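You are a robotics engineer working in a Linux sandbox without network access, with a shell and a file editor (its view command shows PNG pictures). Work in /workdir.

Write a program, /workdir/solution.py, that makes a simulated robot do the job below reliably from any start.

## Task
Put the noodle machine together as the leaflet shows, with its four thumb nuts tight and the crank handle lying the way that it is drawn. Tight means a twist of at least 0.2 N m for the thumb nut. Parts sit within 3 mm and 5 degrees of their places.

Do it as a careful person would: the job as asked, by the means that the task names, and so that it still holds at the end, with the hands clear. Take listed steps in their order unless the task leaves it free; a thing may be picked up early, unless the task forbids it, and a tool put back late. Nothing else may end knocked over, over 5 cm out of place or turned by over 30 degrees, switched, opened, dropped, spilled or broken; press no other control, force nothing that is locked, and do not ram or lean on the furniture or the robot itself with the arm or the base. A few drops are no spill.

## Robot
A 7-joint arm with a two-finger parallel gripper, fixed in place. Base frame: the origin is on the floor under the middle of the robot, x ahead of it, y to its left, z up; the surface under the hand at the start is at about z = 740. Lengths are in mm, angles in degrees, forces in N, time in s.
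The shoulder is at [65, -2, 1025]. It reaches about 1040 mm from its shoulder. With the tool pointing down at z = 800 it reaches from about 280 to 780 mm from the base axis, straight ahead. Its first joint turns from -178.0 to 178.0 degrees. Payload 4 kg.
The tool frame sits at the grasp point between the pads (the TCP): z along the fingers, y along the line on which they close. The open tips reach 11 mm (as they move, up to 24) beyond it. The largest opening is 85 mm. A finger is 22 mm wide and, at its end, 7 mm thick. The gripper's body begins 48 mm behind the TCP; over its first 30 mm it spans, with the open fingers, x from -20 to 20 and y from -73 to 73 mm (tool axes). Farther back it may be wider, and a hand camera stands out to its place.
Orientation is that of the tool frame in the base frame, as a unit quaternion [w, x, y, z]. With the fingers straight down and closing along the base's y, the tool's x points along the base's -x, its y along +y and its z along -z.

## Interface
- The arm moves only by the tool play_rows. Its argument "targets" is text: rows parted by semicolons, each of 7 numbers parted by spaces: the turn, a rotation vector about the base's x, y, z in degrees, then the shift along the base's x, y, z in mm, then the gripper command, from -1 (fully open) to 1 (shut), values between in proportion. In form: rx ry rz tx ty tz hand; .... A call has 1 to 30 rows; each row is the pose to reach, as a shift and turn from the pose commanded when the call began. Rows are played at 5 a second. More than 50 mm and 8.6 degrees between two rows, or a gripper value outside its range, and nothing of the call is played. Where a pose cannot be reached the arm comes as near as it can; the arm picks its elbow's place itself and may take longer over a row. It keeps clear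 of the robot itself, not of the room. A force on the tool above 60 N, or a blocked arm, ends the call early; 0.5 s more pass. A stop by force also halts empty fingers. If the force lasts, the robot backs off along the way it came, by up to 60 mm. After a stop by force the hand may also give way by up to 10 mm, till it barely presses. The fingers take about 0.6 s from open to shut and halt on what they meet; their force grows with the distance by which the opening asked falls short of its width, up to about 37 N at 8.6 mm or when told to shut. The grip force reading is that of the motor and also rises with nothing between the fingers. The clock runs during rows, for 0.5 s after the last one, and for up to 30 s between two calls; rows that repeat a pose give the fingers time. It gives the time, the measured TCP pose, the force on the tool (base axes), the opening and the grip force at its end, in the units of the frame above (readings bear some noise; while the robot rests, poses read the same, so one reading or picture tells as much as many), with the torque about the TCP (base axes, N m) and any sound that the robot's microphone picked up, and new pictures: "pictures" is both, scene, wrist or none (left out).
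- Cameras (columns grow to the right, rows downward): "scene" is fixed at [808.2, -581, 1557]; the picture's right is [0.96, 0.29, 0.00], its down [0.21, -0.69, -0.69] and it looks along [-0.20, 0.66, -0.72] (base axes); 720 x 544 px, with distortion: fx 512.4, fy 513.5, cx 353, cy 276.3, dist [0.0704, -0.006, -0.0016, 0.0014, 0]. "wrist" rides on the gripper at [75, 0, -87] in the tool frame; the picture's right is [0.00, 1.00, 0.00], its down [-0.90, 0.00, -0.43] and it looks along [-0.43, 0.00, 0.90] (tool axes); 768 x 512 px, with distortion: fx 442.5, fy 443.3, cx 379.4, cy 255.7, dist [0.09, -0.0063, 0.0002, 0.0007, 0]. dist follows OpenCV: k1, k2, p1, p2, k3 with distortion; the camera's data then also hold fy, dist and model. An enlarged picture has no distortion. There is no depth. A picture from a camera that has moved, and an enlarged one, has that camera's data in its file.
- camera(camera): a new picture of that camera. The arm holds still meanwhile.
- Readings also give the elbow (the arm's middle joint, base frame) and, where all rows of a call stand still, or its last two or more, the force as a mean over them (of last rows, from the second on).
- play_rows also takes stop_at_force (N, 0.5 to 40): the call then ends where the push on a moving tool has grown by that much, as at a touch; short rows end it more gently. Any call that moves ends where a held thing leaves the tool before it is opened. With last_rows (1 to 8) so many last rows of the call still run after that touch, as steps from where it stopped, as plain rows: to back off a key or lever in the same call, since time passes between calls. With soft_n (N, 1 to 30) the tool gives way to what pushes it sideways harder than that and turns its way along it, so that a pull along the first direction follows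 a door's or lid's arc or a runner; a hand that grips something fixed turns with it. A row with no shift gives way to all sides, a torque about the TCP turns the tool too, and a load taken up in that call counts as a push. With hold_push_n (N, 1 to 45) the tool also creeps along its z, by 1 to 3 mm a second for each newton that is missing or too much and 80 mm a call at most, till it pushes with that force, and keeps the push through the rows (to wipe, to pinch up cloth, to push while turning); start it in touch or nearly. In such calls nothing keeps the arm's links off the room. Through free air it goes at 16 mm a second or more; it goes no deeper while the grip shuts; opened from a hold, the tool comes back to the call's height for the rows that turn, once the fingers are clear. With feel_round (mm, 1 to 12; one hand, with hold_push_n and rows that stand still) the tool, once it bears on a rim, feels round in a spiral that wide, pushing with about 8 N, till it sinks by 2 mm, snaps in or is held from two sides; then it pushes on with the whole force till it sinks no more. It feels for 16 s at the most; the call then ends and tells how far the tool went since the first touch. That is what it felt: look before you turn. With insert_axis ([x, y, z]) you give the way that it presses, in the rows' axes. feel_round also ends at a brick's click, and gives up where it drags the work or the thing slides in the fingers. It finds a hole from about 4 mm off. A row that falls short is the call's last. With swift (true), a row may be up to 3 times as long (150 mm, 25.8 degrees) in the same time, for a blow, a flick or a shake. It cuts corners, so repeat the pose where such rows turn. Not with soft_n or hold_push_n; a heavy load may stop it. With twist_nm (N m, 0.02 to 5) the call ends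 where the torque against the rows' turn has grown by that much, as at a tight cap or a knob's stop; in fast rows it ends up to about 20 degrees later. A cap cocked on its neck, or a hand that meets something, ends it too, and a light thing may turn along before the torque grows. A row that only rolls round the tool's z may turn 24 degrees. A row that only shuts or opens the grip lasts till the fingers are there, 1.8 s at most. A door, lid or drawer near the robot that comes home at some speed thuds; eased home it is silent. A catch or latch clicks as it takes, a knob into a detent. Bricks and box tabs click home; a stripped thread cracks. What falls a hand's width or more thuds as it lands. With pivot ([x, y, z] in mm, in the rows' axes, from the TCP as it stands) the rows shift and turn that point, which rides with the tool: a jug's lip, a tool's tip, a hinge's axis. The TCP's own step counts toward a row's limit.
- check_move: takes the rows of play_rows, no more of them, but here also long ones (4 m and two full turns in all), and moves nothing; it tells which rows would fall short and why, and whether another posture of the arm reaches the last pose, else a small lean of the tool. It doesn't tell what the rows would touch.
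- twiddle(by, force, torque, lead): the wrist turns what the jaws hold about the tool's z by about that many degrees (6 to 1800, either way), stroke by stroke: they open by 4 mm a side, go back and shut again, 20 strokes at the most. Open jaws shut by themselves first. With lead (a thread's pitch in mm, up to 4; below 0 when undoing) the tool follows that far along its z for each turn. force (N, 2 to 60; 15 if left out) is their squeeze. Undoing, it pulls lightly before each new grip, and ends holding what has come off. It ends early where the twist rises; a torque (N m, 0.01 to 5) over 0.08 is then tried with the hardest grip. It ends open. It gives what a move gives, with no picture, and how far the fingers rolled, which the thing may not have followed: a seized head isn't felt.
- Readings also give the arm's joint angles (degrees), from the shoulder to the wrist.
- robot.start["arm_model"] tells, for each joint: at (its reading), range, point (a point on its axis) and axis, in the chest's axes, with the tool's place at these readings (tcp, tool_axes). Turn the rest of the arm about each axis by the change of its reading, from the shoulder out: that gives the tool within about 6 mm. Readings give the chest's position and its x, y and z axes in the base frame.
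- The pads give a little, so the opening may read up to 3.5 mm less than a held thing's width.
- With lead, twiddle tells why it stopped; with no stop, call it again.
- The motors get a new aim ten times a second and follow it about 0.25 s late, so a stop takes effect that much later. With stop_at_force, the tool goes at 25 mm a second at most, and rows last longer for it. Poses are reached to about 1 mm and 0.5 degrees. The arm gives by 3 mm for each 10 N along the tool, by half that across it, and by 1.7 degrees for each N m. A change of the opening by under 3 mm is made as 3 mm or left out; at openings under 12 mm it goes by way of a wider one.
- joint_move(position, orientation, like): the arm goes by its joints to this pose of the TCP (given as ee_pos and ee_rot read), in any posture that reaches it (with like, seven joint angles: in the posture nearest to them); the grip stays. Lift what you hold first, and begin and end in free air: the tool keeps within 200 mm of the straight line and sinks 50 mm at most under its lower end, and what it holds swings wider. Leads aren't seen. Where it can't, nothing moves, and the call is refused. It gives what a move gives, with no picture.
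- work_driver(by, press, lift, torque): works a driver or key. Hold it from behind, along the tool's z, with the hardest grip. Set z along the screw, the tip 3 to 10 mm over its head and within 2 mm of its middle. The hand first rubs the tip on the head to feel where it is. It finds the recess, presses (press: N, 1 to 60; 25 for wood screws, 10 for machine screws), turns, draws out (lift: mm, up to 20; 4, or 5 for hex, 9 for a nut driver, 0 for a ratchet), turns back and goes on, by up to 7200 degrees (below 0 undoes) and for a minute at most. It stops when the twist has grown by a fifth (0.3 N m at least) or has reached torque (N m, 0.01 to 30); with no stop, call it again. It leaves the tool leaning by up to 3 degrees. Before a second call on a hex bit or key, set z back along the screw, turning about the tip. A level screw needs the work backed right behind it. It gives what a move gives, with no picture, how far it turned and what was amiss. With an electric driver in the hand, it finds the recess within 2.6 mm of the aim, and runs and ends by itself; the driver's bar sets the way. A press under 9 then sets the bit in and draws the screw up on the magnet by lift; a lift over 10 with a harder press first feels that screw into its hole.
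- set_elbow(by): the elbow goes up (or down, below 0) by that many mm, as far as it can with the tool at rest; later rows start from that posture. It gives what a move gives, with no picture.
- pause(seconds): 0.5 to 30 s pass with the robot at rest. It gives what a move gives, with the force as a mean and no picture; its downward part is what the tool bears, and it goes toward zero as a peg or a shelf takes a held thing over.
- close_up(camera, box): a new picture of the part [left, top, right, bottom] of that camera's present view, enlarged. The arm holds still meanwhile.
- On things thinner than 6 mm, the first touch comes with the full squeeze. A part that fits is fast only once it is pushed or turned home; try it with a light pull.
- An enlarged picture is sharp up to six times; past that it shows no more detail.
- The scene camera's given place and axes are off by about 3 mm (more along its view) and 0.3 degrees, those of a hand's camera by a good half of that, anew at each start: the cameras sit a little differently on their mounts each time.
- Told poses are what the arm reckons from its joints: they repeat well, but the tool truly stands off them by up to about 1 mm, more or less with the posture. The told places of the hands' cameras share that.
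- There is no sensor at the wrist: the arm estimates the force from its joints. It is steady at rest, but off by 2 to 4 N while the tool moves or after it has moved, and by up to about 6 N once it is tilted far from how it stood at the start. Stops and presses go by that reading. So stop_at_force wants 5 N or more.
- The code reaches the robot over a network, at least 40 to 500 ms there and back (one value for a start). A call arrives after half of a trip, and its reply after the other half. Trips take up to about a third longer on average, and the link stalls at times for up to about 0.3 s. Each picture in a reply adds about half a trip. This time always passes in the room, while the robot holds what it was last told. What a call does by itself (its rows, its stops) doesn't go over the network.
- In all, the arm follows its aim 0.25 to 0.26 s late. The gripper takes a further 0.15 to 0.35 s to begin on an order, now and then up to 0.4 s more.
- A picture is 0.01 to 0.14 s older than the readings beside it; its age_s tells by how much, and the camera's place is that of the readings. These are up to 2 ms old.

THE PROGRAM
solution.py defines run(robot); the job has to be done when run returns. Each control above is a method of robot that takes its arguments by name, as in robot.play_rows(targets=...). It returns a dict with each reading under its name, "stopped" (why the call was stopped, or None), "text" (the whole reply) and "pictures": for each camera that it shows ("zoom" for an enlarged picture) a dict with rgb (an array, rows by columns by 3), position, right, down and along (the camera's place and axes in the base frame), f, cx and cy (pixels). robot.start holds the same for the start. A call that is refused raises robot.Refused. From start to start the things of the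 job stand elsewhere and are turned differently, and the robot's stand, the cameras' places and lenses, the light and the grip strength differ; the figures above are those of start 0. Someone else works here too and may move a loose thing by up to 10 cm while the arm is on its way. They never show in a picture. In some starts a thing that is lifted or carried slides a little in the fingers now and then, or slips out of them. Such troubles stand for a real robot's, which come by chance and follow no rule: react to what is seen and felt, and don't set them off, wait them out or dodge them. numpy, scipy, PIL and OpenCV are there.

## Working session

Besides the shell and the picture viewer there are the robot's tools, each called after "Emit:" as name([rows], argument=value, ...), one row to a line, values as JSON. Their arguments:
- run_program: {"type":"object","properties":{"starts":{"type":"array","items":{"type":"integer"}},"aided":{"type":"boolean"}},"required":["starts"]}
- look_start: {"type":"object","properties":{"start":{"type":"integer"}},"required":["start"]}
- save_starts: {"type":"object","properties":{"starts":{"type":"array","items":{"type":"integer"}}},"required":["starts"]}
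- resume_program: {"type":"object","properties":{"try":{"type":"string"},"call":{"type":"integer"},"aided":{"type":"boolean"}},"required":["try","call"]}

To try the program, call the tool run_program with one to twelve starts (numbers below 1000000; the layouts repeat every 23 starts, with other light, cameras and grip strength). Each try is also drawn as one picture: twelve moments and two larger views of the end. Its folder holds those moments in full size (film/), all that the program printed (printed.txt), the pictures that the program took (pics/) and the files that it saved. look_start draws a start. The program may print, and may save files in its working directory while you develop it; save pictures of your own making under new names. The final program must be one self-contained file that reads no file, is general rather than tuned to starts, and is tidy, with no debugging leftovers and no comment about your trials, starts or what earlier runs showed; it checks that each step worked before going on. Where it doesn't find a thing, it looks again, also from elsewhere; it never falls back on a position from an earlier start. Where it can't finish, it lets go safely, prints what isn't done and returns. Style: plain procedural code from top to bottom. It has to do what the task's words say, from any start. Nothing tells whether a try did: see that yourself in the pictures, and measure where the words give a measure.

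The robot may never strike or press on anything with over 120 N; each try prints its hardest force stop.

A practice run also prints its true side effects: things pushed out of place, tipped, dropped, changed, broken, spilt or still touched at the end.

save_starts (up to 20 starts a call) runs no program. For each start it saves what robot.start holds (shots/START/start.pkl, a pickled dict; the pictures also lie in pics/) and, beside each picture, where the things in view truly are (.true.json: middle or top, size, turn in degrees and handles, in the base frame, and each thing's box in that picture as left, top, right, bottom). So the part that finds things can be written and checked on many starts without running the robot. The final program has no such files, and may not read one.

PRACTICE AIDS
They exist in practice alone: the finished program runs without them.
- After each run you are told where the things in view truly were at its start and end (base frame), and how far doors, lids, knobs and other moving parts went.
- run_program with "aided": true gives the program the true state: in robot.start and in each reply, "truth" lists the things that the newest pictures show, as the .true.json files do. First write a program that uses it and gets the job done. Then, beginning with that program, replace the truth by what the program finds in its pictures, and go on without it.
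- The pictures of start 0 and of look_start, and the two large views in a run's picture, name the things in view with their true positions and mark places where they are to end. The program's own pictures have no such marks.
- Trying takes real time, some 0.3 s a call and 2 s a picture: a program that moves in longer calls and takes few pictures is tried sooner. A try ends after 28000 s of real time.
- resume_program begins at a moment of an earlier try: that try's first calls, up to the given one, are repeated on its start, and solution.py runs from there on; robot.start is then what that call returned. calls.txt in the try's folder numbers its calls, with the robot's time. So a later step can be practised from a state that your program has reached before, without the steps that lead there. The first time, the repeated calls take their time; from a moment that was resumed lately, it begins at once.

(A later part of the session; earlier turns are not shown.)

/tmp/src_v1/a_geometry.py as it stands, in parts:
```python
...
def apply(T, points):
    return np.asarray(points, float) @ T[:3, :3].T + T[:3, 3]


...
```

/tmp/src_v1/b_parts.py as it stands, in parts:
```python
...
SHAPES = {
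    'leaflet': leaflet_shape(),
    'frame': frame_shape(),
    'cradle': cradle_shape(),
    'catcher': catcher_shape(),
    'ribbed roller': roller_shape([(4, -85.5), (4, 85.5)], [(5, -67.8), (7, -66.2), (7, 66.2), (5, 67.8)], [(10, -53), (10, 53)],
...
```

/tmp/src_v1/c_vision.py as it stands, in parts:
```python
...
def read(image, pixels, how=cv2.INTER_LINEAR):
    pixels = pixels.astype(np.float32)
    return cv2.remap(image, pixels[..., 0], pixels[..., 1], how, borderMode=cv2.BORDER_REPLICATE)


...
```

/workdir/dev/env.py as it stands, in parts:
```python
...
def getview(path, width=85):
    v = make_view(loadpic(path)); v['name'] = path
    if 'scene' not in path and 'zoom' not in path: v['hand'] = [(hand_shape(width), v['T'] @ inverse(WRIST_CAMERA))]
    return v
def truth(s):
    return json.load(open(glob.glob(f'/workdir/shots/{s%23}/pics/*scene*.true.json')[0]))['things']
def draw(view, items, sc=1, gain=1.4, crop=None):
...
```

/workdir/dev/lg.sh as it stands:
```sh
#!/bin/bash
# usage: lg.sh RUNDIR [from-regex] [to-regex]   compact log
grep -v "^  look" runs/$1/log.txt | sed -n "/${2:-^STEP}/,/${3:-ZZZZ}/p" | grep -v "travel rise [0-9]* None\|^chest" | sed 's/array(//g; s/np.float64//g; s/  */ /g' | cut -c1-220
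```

View /workdir/runs/016_start3/film.png

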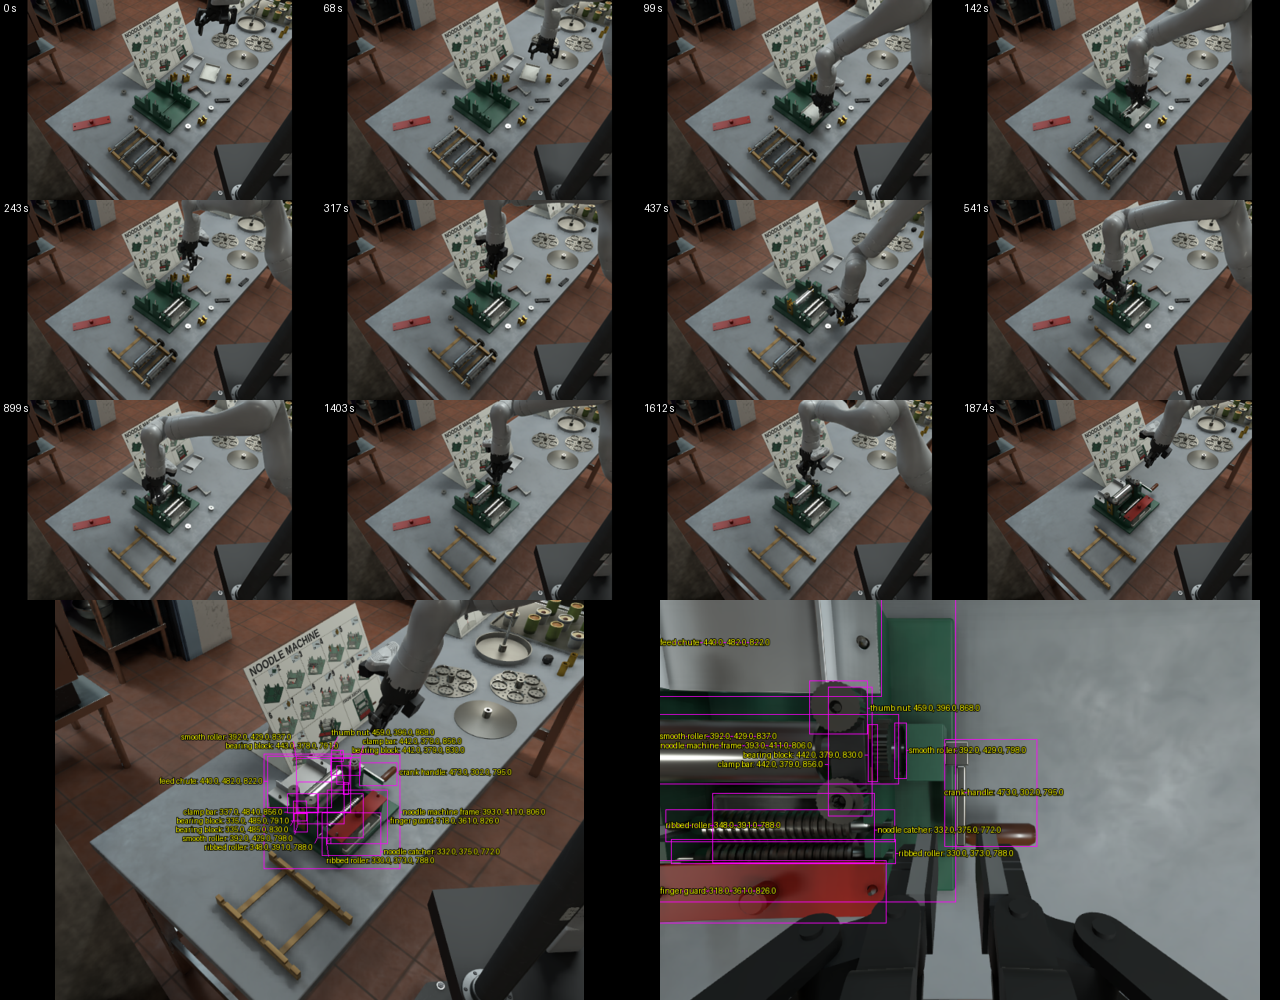

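```bash
cd /workdir && dev/lg.sh 016_start5 | grep -n -B8 -A4 SLIPPED | cut -c1-200; ls runs/016_start5/pics | tail -5; sed -n 1,3p runs/016_start6/truth.jsonl | cut -c1-700; cat dev/env.py
```

```text
76- frame [-0.08 0.07 -0.21 -0. 0. 0.02] 0.61
77- check [-0.7 -0.8 0.9 0.2 -0.1 0.2] 0.6 height -1.2 0.3 238
78-STEP smooth roller (0, 0, 58) staging False cost 0.0 lean 0 drop 0 opening 57 width 37.7 [203. 368. 763.] t=314
79- cradle [ 0.4 -0.2 0. -0. -0. -0. ] 0.53
80- roller smooth roller [((-0.2), 0.36), ((-0.3), 0.35)]
81- sight smooth roller [ 0.1 -0.2 0. -0. -0. -0. ] 0.36
82- down False [-0.2 -0. 0.2 0.2 0. -0. ]
83- closed 37.6 41.8 [ 0.3 -0.2 0.1 -0. 0.4 -0. ] [0.0, -0.5, 2.7]
84: SLIPPED 1.5 37.6 [206. 365. 814.] , -180.0]
85-stopped in row 4: the held thing left the tool; the commanded pose is now the measured one
86-TROUBLE the smooth roller slipped out of the fingers t=331
87- review cradle [-0.6 0.1 0. 0. -0. 0.1] 0.58
88- review cradle [ 0.1 0. 0.1 -0. 0. 0. ] 0.58
395_wrist.png
398_wrist.json
398_wrist.png
400_wrist.json
400_wrist.png
{"look": 1, "truth": [{"name": "noodle machine frame", "centre": [551.0, 278.0, 806.0], "size": [235.0, 238.0, 133.0], "yaw": -46.0, "tilt": 0, "foot_top_z": [740.0, 873.0]}, {"name": "bearing block", "centre": [395.0, 183.0, 759.0], "size": [22.0, 34.0, 39.0], "yaw": -107.0, "tilt": 0, "foot_top_z": [740.0, 779.0]}, {"name": "bearing block", "centre": [486.0, 68.0, 759.0], "size": [22.0, 34.0, 39.0], "yaw": -94.0, "tilt": 0, "foot_top_z": [740.0, 779.0]}, {"name": "bearing block", "centre": [733.0, 235.0, 759.0], "size": [22.0, 34.0, 39.0], "yaw": -80.0, "tilt": 0, "foot_top_z": [740.0, 779.0]}, {"name": "bearing block", "centre": [706.0, -192.0, 759.0], "size": [22.0, 34.0, 39.0], "yaw": 9
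{"look": 2, "truth": [{"name": "noodle machine frame", "centre": [551.0, 278.0, 806.0], "size": [235.0, 238.0, 133.0], "yaw": -46.0, "tilt": 0, "foot_top_z": [740.0, 873.0]}, {"name": "bearing block", "centre": [395.0, 183.0, 759.0], "size": [22.0, 34.0, 39.0], "yaw": -107.0, "tilt": 0, "foot_top_z": [740.0, 779.0]}, {"name": "bearing block", "centre": [486.0, 68.0, 759.0], "size": [22.0, 34.0, 39.0], "yaw": -94.0, "tilt": 0, "foot_top_z": [740.0, 779.0]}, {"name": "bearing block", "centre": [733.0, 235.0, 759.0], "size": [22.0, 34.0, 39.0], "yaw": -80.0, "tilt": 0, "foot_top_z": [740.0, 779.0]}, {"name": "bearing block", "centre": [706.0, -192.0, 759.0], "size": [22.0, 34.0, 39.0], "yaw": 9
{"look": 3, "truth": [{"name": "noodle machine frame", "centre": [551.0, 278.0, 806.0], "size": [235.0, 238.0, 133.0], "yaw": -46.0, "tilt": 0, "foot_top_z": [740.0, 873.0]}, {"name": "bearing block", "centre": [395.0, 183.0, 759.0], "size": [22.0, 34.0, 39.0], "yaw": -107.0, "tilt": 0, "foot_top_z": [740.0, 779.0]}, {"name": "bearing block", "centre": [486.0, 68.0, 759.0], "size": [22.0, 34.0, 39.0], "yaw": -94.0, "tilt": 0, "foot_top_z": [740.0, 779.0]}, {"name": "bearing block", "centre": [733.0, 235.0, 759.0], "size": [22.0, 34.0, 39.0], "yaw": -80.0, "tilt": 0, "foot_top_z": [740.0, 779.0]}, {"name": "bearing block", "centre": [706.0, -192.0, 759.0], "size": [22.0, 34.0, 39.0], "yaw": 9
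import glob, time, sys
exec(open('/workdir/dev/tools.py').read())
for f in sorted(glob.glob('/workdir/src/*.py')): exec(compile(open(f).read(), f, 'exec'))
def getview(path, width=85):
    v = make_view(loadpic(path)); v['name'] = path
    if 'scene' not in path and 'zoom' not in path: v['hand'] = [(hand_shape(width), v['T'] @ inverse(WRIST_CAMERA))]
    return v
def truth(s):
    return json.load(open(glob.glob(f'/workdir/shots/{s%23}/pics/*scene*.true.json')[0]))['things']
def draw(view, items, sc=1, gain=1.4, crop=None):
    im = np.clip(255*(view['rgb']/255)**(1/gain),0,255).astype(np.uint8)
    im = cv2.resize(im,None,fx=sc,fy=sc,interpolation=cv2.INTER_CUBIC); allp=[]
    for shape,T in items:
        idx = visible_edges(shape,T,view,[it for it in items if it[1] is not T])
        if not len(idx): continue
        pr = edge_profiles(shape,T,view,idx,3); off,m = nearest_edges(pr,1.0); allp.append(pr['pixels'])
        for p,mm in zip(pr['pixels'],m):
            q=((p+0.5)*sc-0.5)*16
            cv2.circle(im,(int(q[0]),int(q[1])),12,(0,255,255) if mm>0.25 else (255,0,0),-1,cv2.LINE_AA,4)
    if crop and allp:
        a=np.vstack(allp); lo=np.maximum(0,(a.min(0)-crop)*sc).astype(int); hi=((a.max(0)+crop)*sc).astype(int)
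        im=im[lo[1]:hi[1],lo[0]:hi[0]]
    return im
```

View /workdir/runs/016_start5/film.png

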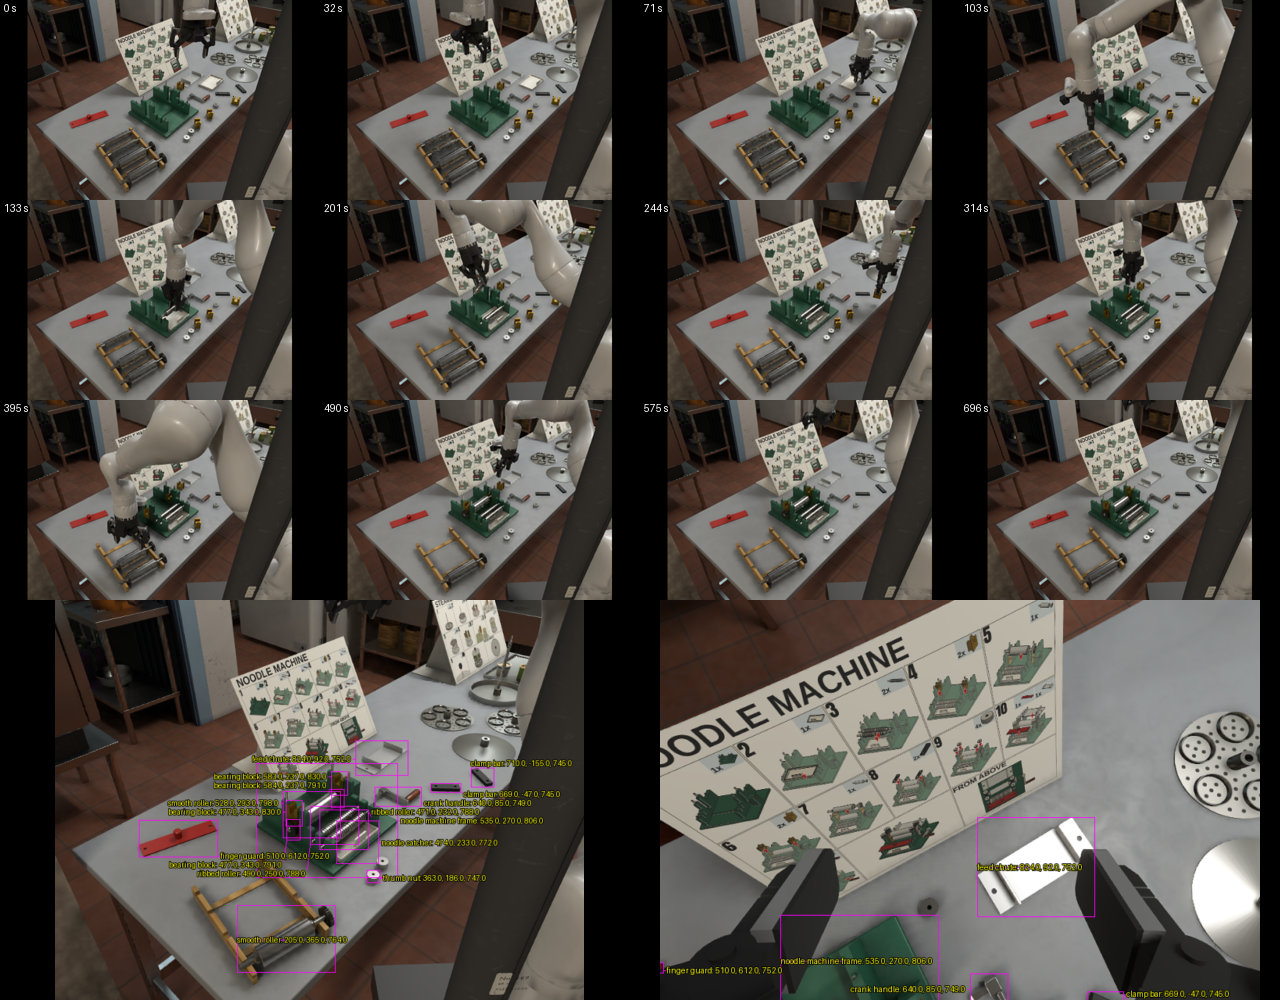

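```bash
cd /workdir
dev/lg.sh 016_start5 | grep -A12 "STEP smooth roller (0, 0, 58)" | tail -14; python3 - <<'E'
import json
for l in open('/workdir/runs/016_start6/truth.jsonl'):
    d=json.loads(l)
    if d['held'] and d['held'][0] in('feed chute',):
        t=[x for x in d['truth'] if x['name']==d['held'][0]]
        import numpy as np
        T=np.array(d['held'][1]); print(d['look'], t and {k:v for k,v in t[0].items() if k not in('name','box')}, np.round(T@[0,0,12,1],1)[:3])
E
```

```text
 review cradle [-0. -0. 0.1 -0. 0. -0. ] 0.59
STEP smooth roller (0, 0, 58) staging False cost 0.0 lean 0 drop 0 opening 57 width 37.7 [262. 407. 764.] t=384
 cradle [ 0.2 -0.1 -0.1 0. -0. 0. ] 0.5
 roller smooth roller [((-0.2), 0.36), ((-0.8), 0.38)]
 sight smooth roller [-6.0e-01 -1.0e-01 -1.0e-01 0.0e+00 0.0e+00 -1.8e+02] 0.38
 cradle [ 0. -0.4 0.1 0. 0. -0. ] 0.52
 roller smooth roller [((-0.4), 0.28), ((-0.4), 0.36)]
 sight smooth roller [-5.0e-01 4.0e-01 1.0e-01 0.0e+00 0.0e+00 1.8e+02] 0.36
 cradle [-0.1 0.4 -0.1 0. -0. 0. ] 0.52
 roller smooth roller [((-0.2), 0.36), ((-0.4), 0.37)]
 sight smooth roller [-5.0e-01 4.0e-01 -1.0e-01 0.0e+00 0.0e+00 -1.8e+02] 0.37
 down False [-0.8 0.1 -0.8 -0.1 -0.1 -0.1]
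 closed 37.6 42.0 [ 0.3 0.7 0.2 0.4 0.2 -0. ] [-0.2, 0.1, 0.4]
 lifted 37.6 [0.1, 2.0, -6.0] None
80 {'centre': [801.0, 17.0, 791.0], 'size': [168.0, 64.0, 24.0], 'yaw': 60.0, 'tilt': 1, 'foot_top_z': [778.0, 804.0]} [800.7  15.6 791.5]
82 {'centre': [599.0, 347.0, 901.0], 'size': [168.0, 64.0, 24.0], 'yaw': 133.0, 'tilt': 0, 'foot_top_z': [889.0, 913.0]} [598.2 348.4 901.2]
83 {'centre': [598.0, 346.0, 833.0], 'size': [168.0, 64.0, 24.0], 'yaw': 134.0, 'tilt': 16, 'foot_top_z': [812.0, 853.0]} [597.7 347.6 842.7]
84 {'centre': [598.0, 346.0, 832.0], 'size': [168.0, 64.0, 24.0], 'yaw': 134.0, 'tilt': 15, 'foot_top_z': [812.0, 852.0]} [598.7 347.8 842. ]
85 {'centre': [599.0, 347.0, 832.0], 'size': [168.0, 64.0, 24.0], 'yaw': 134.0, 'tilt': 8, 'foot_top_z': [816.0, 849.0]} [599.1 348.5 840.9]
86 {'centre': [600.0, 348.0, 832.0], 'size': [168.0, 64.0, 24.0], 'yaw': 134.0, 'tilt': 0, 'foot_top_z': [819.0, 844.0]} [601.2 351.6 839.4]
87 {'centre': [599.0, 347.0, 822.0], 'size': [168.0, 64.0, 24.0], 'yaw': 133.0, 'tilt': 0, 'foot_top_z': [810.0, 834.0]} [598.  347.6 831.1]
88 {'centre': [600.0, 348.0, 832.0], 'size': [168.0, 64.0, 24.0], 'yaw': 134.0, 'tilt': 1, 'foot_top_z': [820.0, 844.0]} [599.1 349.  841.4]
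89 {'centre': [599.0, 348.0, 824.0], 'size': [168.0, 64.0, 24.0], 'yaw': 133.0, 'tilt': 0, 'foot_top_z': [811.0, 837.0]} [598.5 349.2 832.8]
90 {'centre': [600.0, 348.0, 830.0], 'size': [168.0, 64.0, 24.0], 'yaw': 133.0, 'tilt': 0, 'foot_top_z': [817.0, 842.0]} [598.4 348.9 839.9]
91 {'centre': [799.0, 15.0, 782.0], 'size': [168.0, 64.0, 24.0], 'yaw': 59.0, 'tilt': 2, 'foot_top_z': [768.0, 796.0]} [799.4  16.4 793.3]
92 {'centre': [799.0, 15.0, 782.0], 'size': [168.0, 64.0, 24.0], 'yaw': 60.0, 'tilt': 1, 'foot_top_z': [769.0, 796.0]} [799.1  16.6 792.4]
93 {'centre': [799.0, 15.0, 783.0], 'size': [168.0, 64.0, 24.0], 'yaw': 60.0, 'tilt': 1, 'foot_top_z': [770.0, 796.0]} [800.   15.9 792.4]
```

```bash
cd /workdir && export OMP_NUM_THREADS=1 OPENBLAS_NUM_THREADS=1 && cat >> dev/env.py <<'E'
def looks(run):
    """look number -> (picture path, record) for a run folder"""
    import json
    paths = sorted(glob.glob(f'/workdir/runs/{run}/pics/*_wrist.png'))
    paths = [p for p in paths if not p.endswith('000_wrist.png')]
    recs = {}
    try:
        for l in open(f'/workdir/runs/{run}/truth.jsonl'):
            d = json.loads(l); recs[d['look']] = d
    except OSError: pass
    return {i + 1: (p, recs.get(i + 1)) for i, p in enumerate(paths)}
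def runview(run, n, err=None):
    p, d = looks(run)[n]
    v = getview(p, d['width'] if d else 85)
    import pickle
    st = sorted(glob.glob(f'/workdir/runs/{run}/state*.pkl'))
    if st: v['T'] = v['told'] @ pickle.load(open(st[0], 'rb'))[1]['camera error']
    return v, d
E
cat > /tmp/a.py <<'E'
exec(open('/workdir/dev/env.py').read())
L=looks('016_start6'); print(len(L), L[82][0])
ims=[]
for n in (82,87):
    v,d=runview('016_start6',n)
    T=np.array(d['held'][1])
    ims.append(draw(v,[(SHAPES['feed chute'],T)],1))
    ims.append(draw(v,[],1))
im=np.vstack([np.hstack(ims[:2]),np.hstack(ims[2:])])
cv2.imwrite('/tmp/o.png',im[...,::-1])
E
python3 /tmp/a.py
```

```text
93 /workdir/runs/016_start6/pics/518_wrist.png
```

View /tmp/o.png

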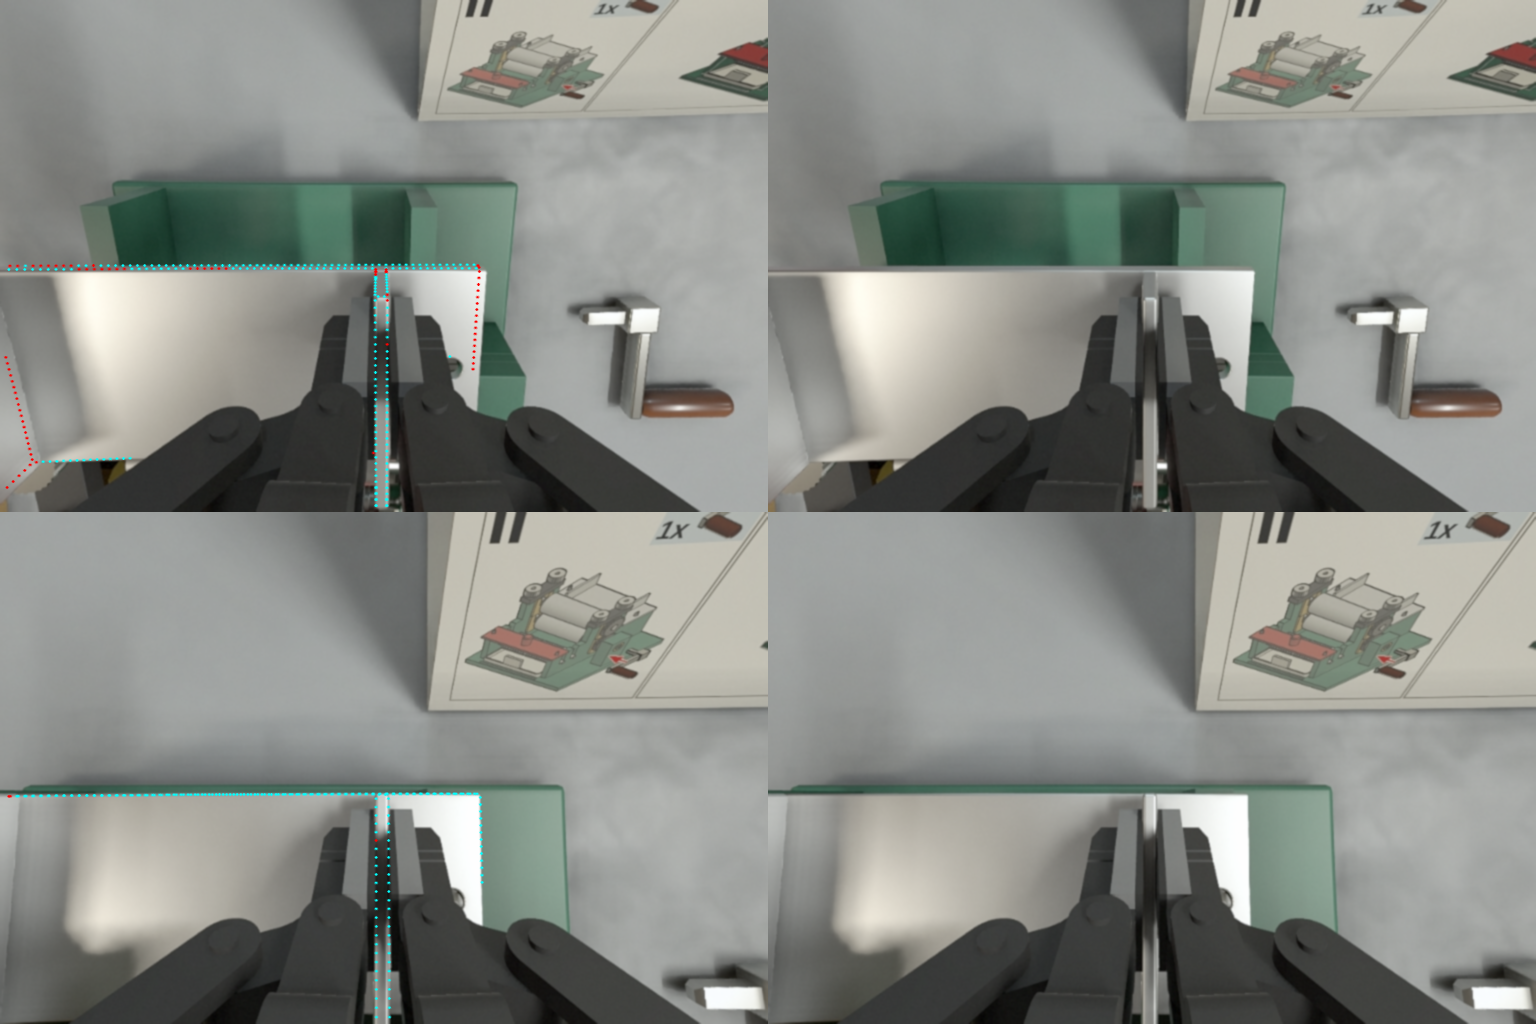

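```bash
cd /workdir && export OMP_NUM_THREADS=1 OPENBLAS_NUM_THREADS=1 && cat > dev/held.py <<'E'
exec(open('/workdir/dev/env.py').read())
for run in sys.argv[1:]:
    last=None; print('==',run)
    for n,(p,d) in looks(run).items():
        if d and d['held']:
            name,T=d['held'][0],np.array(d['held'][1]); c=apply(T,SHAPES[name]['middle'])
            t=[x for x in d['truth'] if x['name'].split()[-1]==name.split()[-1] and np.linalg.norm(np.array(x['centre'])-c)<40]
            if t:
                t=min(t,key=lambda x:np.linalg.norm(np.array(x['centre'])-c))
                if last!=n-1 or np.linalg.norm(np.array(t['centre'])-c)>2.5: print(n,name,'first' if last!=n-1 else '',np.round(T[:3,:3].T@(t['centre']-c),1),'tilt',t['tilt'],round(np.degrees(np.arccos(min(1,abs(T[2,2]))))))
            last=n
E
python3 dev/held.py 016_start1 016_start3 016_start5 016_start6 016_start2 | head -90; grep -c . runs/016_start*/truth.jsonl; grep -h "  load" runs/016_start[1-5]/log.txt | sed 's/array(//g; s/  */ /g' | awk '{print}' | python3 -c "
import sys,re
for l in sys.stdin:
    v=[float(x) for x in re.findall(r'-?\d+\.\d*',l)]
    if max(abs(v[0]),abs(v[2]),abs(v[4]))>2.5 or v[13]>1.1*v[6]: print(l.strip())"
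```

```text
== 016_start1
11 catcher first [ 0.1 -0.1  1.2] tilt 0 0
15 ribbed roller first [-1.7 -0.2 -0.9] tilt 90 0
== 016_start3
11 catcher first [-0.9  0.1  1.2] tilt 0 0
15 ribbed roller first [-1.   0.2 -0.2] tilt 89 0
19 ribbed roller first [-0.7  0.3 -0.4] tilt 90 30
23 bearing block first [0.8 0.7 1. ] tilt 1 0
27 bearing block first [ 0.5 -0.2  0.8] tilt 0 0
31 smooth roller first [-2.2  0.1 -0.7] tilt 90 0
35 bearing block first [ 0.7  0.6 -0.3] tilt 0 0
39 bearing block first [-0.6 -0.9 -2. ] tilt 2 0
43 smooth roller first [-0.7  0.3 -1.8] tilt 90 0
47 clamp bar first [-0.8 -0.4 -0.4] tilt 0 0
51 clamp bar first [-0.6  0.3  1.5] tilt 1 0
69 thumb nut first [ 0.   1.3 -0.4] tilt 1 0
71 thumb nut first [-1.2 -0.2 -0.3] tilt 1 0
72 thumb nut  [ 0.1 -0.4 -3.7] tilt 0 0
76 finger guard first [-0.1 -0.4 -0. ] tilt 0 0
81 feed chute first [1.4 0.1 1.1] tilt 0 0
88 crank handle first [ 0.   1.1 -0.3] tilt 0 0
== 016_start5
11 catcher first [-0.1 -0.7  1.1] tilt 1 0
15 ribbed roller first [ 0.3 -0.6  0.1] tilt 90 0
19 ribbed roller first [ 0.3 -0.7  0.4] tilt 90 30
23 bearing block first [-0.1  0.3  0.7] tilt 1 0
27 bearing block first [-0.3  1.7 -0.2] tilt 1 0
49 smooth roller first [-8.4 -0.5  0.7] tilt 90 0
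50 smooth roller  [-8.  -0.8  0.5] tilt 91 0
53 bearing block first [-0.4 -0.3  0.4] tilt 1 0
57 bearing block first [-0.1 -0.   0.2] tilt 0 0
== 016_start6
11 catcher first [-0.4 -0.1  0.7] tilt 0 0
16 ribbed roller first [ 0.  -0.2 -0.9] tilt 90 0
20 ribbed roller first [ 0.6 -0.2  0.8] tilt 90 30
24 bearing block first [0.3 0.4 1.2] tilt 1 0
28 bearing block first [0.1 0.2 0.8] tilt 1 0
32 smooth roller first [ 0.1 -0.7  0.2] tilt 90 0
36 bearing block first [-0.4 -1.2  0.8] tilt 0 0
40 bearing block first [0.1 0.1 0.2] tilt 0 0
45 smooth roller first [-0.2 -0.3  0.3] tilt 90 0
51 clamp bar first [ 0.4 -0.8 -0.6] tilt 0 0
56 clamp bar first [-0.2  0.  -0.8] tilt 0 0
64 thumb nut first [ 0.7  0.6 -0.3] tilt 1 0
76 finger guard first [-0.9 -0.4 -1.7] tilt 0 0
80 feed chute first [ 1.4  0.5 -0.5] tilt 1 0
82 feed chute first [-1.6  0.4 -0.2] tilt 0 0
83 feed chute  [-1.3  0.9 -9.8] tilt 16 0
84 feed chute  [ -0.9   1.7 -10. ] tilt 15 0
85 feed chute  [-1.   1.1 -8.9] tilt 8 0
86 feed chute  [-1.7  3.5 -7.4] tilt 0 1
87 feed chute  [-1.2 -0.2 -9.1] tilt 0 1
88 feed chute  [-1.4  0.1 -9.4] tilt 1 0
89 feed chute  [-1.4  0.5 -8.7] tilt 0 1
90 feed chute  [-1.8 -0.6 -9.9] tilt 0 0
91 feed chute  [ -1.4  -0.4 -11.3] tilt 2 0
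92 feed chute  [ -1.5  -0.8 -10.3] tilt 1 0
93 feed chute  [-1.3  0.3 -9.4] tilt 1 0
== 016_start2
11 catcher first [-0.1  0.2  0.3] tilt 0 0
15 ribbed roller first [0.7 0.7 0.3] tilt 90 0
19 ribbed roller first [-0.8 -0.7  1. ] tilt 90 0
22 ribbed roller first [0.7 0.1 0.8] tilt 91 0
25 ribbed roller first [-0.2 -0.3 -0.5] tilt 90 0
runs/016_start1/truth.jsonl:63
runs/016_start2/truth.jsonl:27
runs/016_start3/truth.jsonl:90
runs/016_start4/truth.jsonl:27
runs/016_start5/truth.jsonl:104
runs/016_start6/truth.jsonl:93
load [([ 0.3, -0.5, 2.9, 0.2, -0.9, 0. ]), 0.47), ([ 0.3, -0.5, 3. , 0.2, -0.9, 0. ]), 0.47)]
load [([ 0.9, 0.4, 2.6, -0. , 1.5, 0. ]), 0.35), ([ 0.7, 0.4, 2.7, -0. , 2.1, 0. ]), 0.34)]
load [([ 0. , -0.4, 2.8, -0.1, 1.2, 0. ]), 0.36), ([-0.2, -0.4, 3.1, -0.1, 0.9, 0. ]), 0.36)]
load [([ 1.1, -0.7, -2.7, 1.8, -0.9, 0.8]), 0.58), ([ 2.4, -0.5, -5.9, 0.8, 2.5, 0.3]), 0.64)]
load [([ 1.2, -0.5, -2.8, 2.1, -0.7, 1. ]), 0.61), ([ 1.2, -0.5, -2.9, 2.2, -0.7, 1. ]), 0.62)]
```

```bash
cd /workdir && export OMP_NUM_THREADS=1 OPENBLAS_NUM_THREADS=1 && cat > /tmp/a.py <<'E'
exec(open('/workdir/dev/env.py').read())
L=looks('016_start3')
for n in (88,89,90):
    if n in L: print(n,[x for x in L[n][1]['truth'] if 'crank' in x['name']])
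for n in range(62,72):
    print(n, L[n][0][-14:], L[n][1]['held'] and L[n][1]['held'][0], [(x['centre'],x['tilt']) for x in L[n][1]['truth'] if 'nut' in x['name']])
ims=[]
for n in (62,65,66,68):
    v,d=runview('016_start3',n)
    ims.append(draw(v,[],2)[250:900,400:1150])
im=np.vstack([np.hstack(ims[:2]),np.hstack(ims[2:])])
cv2.imwrite('/tmp/o.png',im[...,::-1])
E
python3 /tmp/a.py; ls -l --time-style=full-iso runs/016_start3/pics/*.png | awk '{print $7,$9}' | sed -n '1p;10p;50p;55p;60p;75p;90p'; cat runs/016_start3/printed.txt | tail -5
```

```text
88 [{'name': 'crank handle', 'centre': [495.0, 280.0, 902.0], 'size': [94.0, 83.0, 18.0], 'yaw': -45.0, 'tilt': 0, 'foot_top_z': [892.0, 911.0]}]
89 [{'name': 'crank handle', 'centre': [494.0, 281.0, 798.0], 'size': [94.0, 83.0, 18.0], 'yaw': -45.0, 'tilt': 0, 'foot_top_z': [789.0, 807.0]}]
90 [{'name': 'crank handle', 'centre': [473.0, 302.0, 795.0], 'size': [94.0, 83.0, 18.0], 'yaw': -45.0, 'tilt': 4, 'foot_top_z': [783.0, 808.0]}]
62 /392_wrist.png None [([496.0, 619.0, 747.0], 0)]
63 /404_wrist.png None [([496.0, 619.0, 747.0], 0)]
64 /406_wrist.png None [([496.0, 619.0, 747.0], 0)]
65 /416_wrist.png thumb nut [([496.0, 619.0, 747.0], 0)]
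66 /421_wrist.png thumb nut [([496.0, 619.0, 747.0], 0)]
67 /429_wrist.png None [([496.0, 619.0, 747.0], 0)]
68 /431_wrist.png None [([496.0, 619.0, 747.0], 0)]
69 /441_wrist.png thumb nut [([335.0, 609.0, 787.0], 1)]
70 /447_wrist.png None [([335.0, 609.0, 747.0], 0)]
71 /457_wrist.png thumb nut [([459.0, 396.0, 900.0], 1)]
00:00:00.000000000 runs/016_start3/pics/000_scene.png
00:00:00.000000000 runs/016_start3/pics/020_wrist.png
00:00:00.000000000 runs/016_start3/pics/291_wrist.png
00:00:00.000000000 runs/016_start3/pics/324_wrist.png
00:00:00.000000000 runs/016_start3/pics/362_wrist.png
00:00:00.000000000 runs/016_start3/pics/466_wrist.png
00:00:00.000000000 runs/016_start3/pics/564_wrist.png
thumb nut: the thumb nut slipped out of the fingers
crank handle: the crank handle slipped out of the fingers
```

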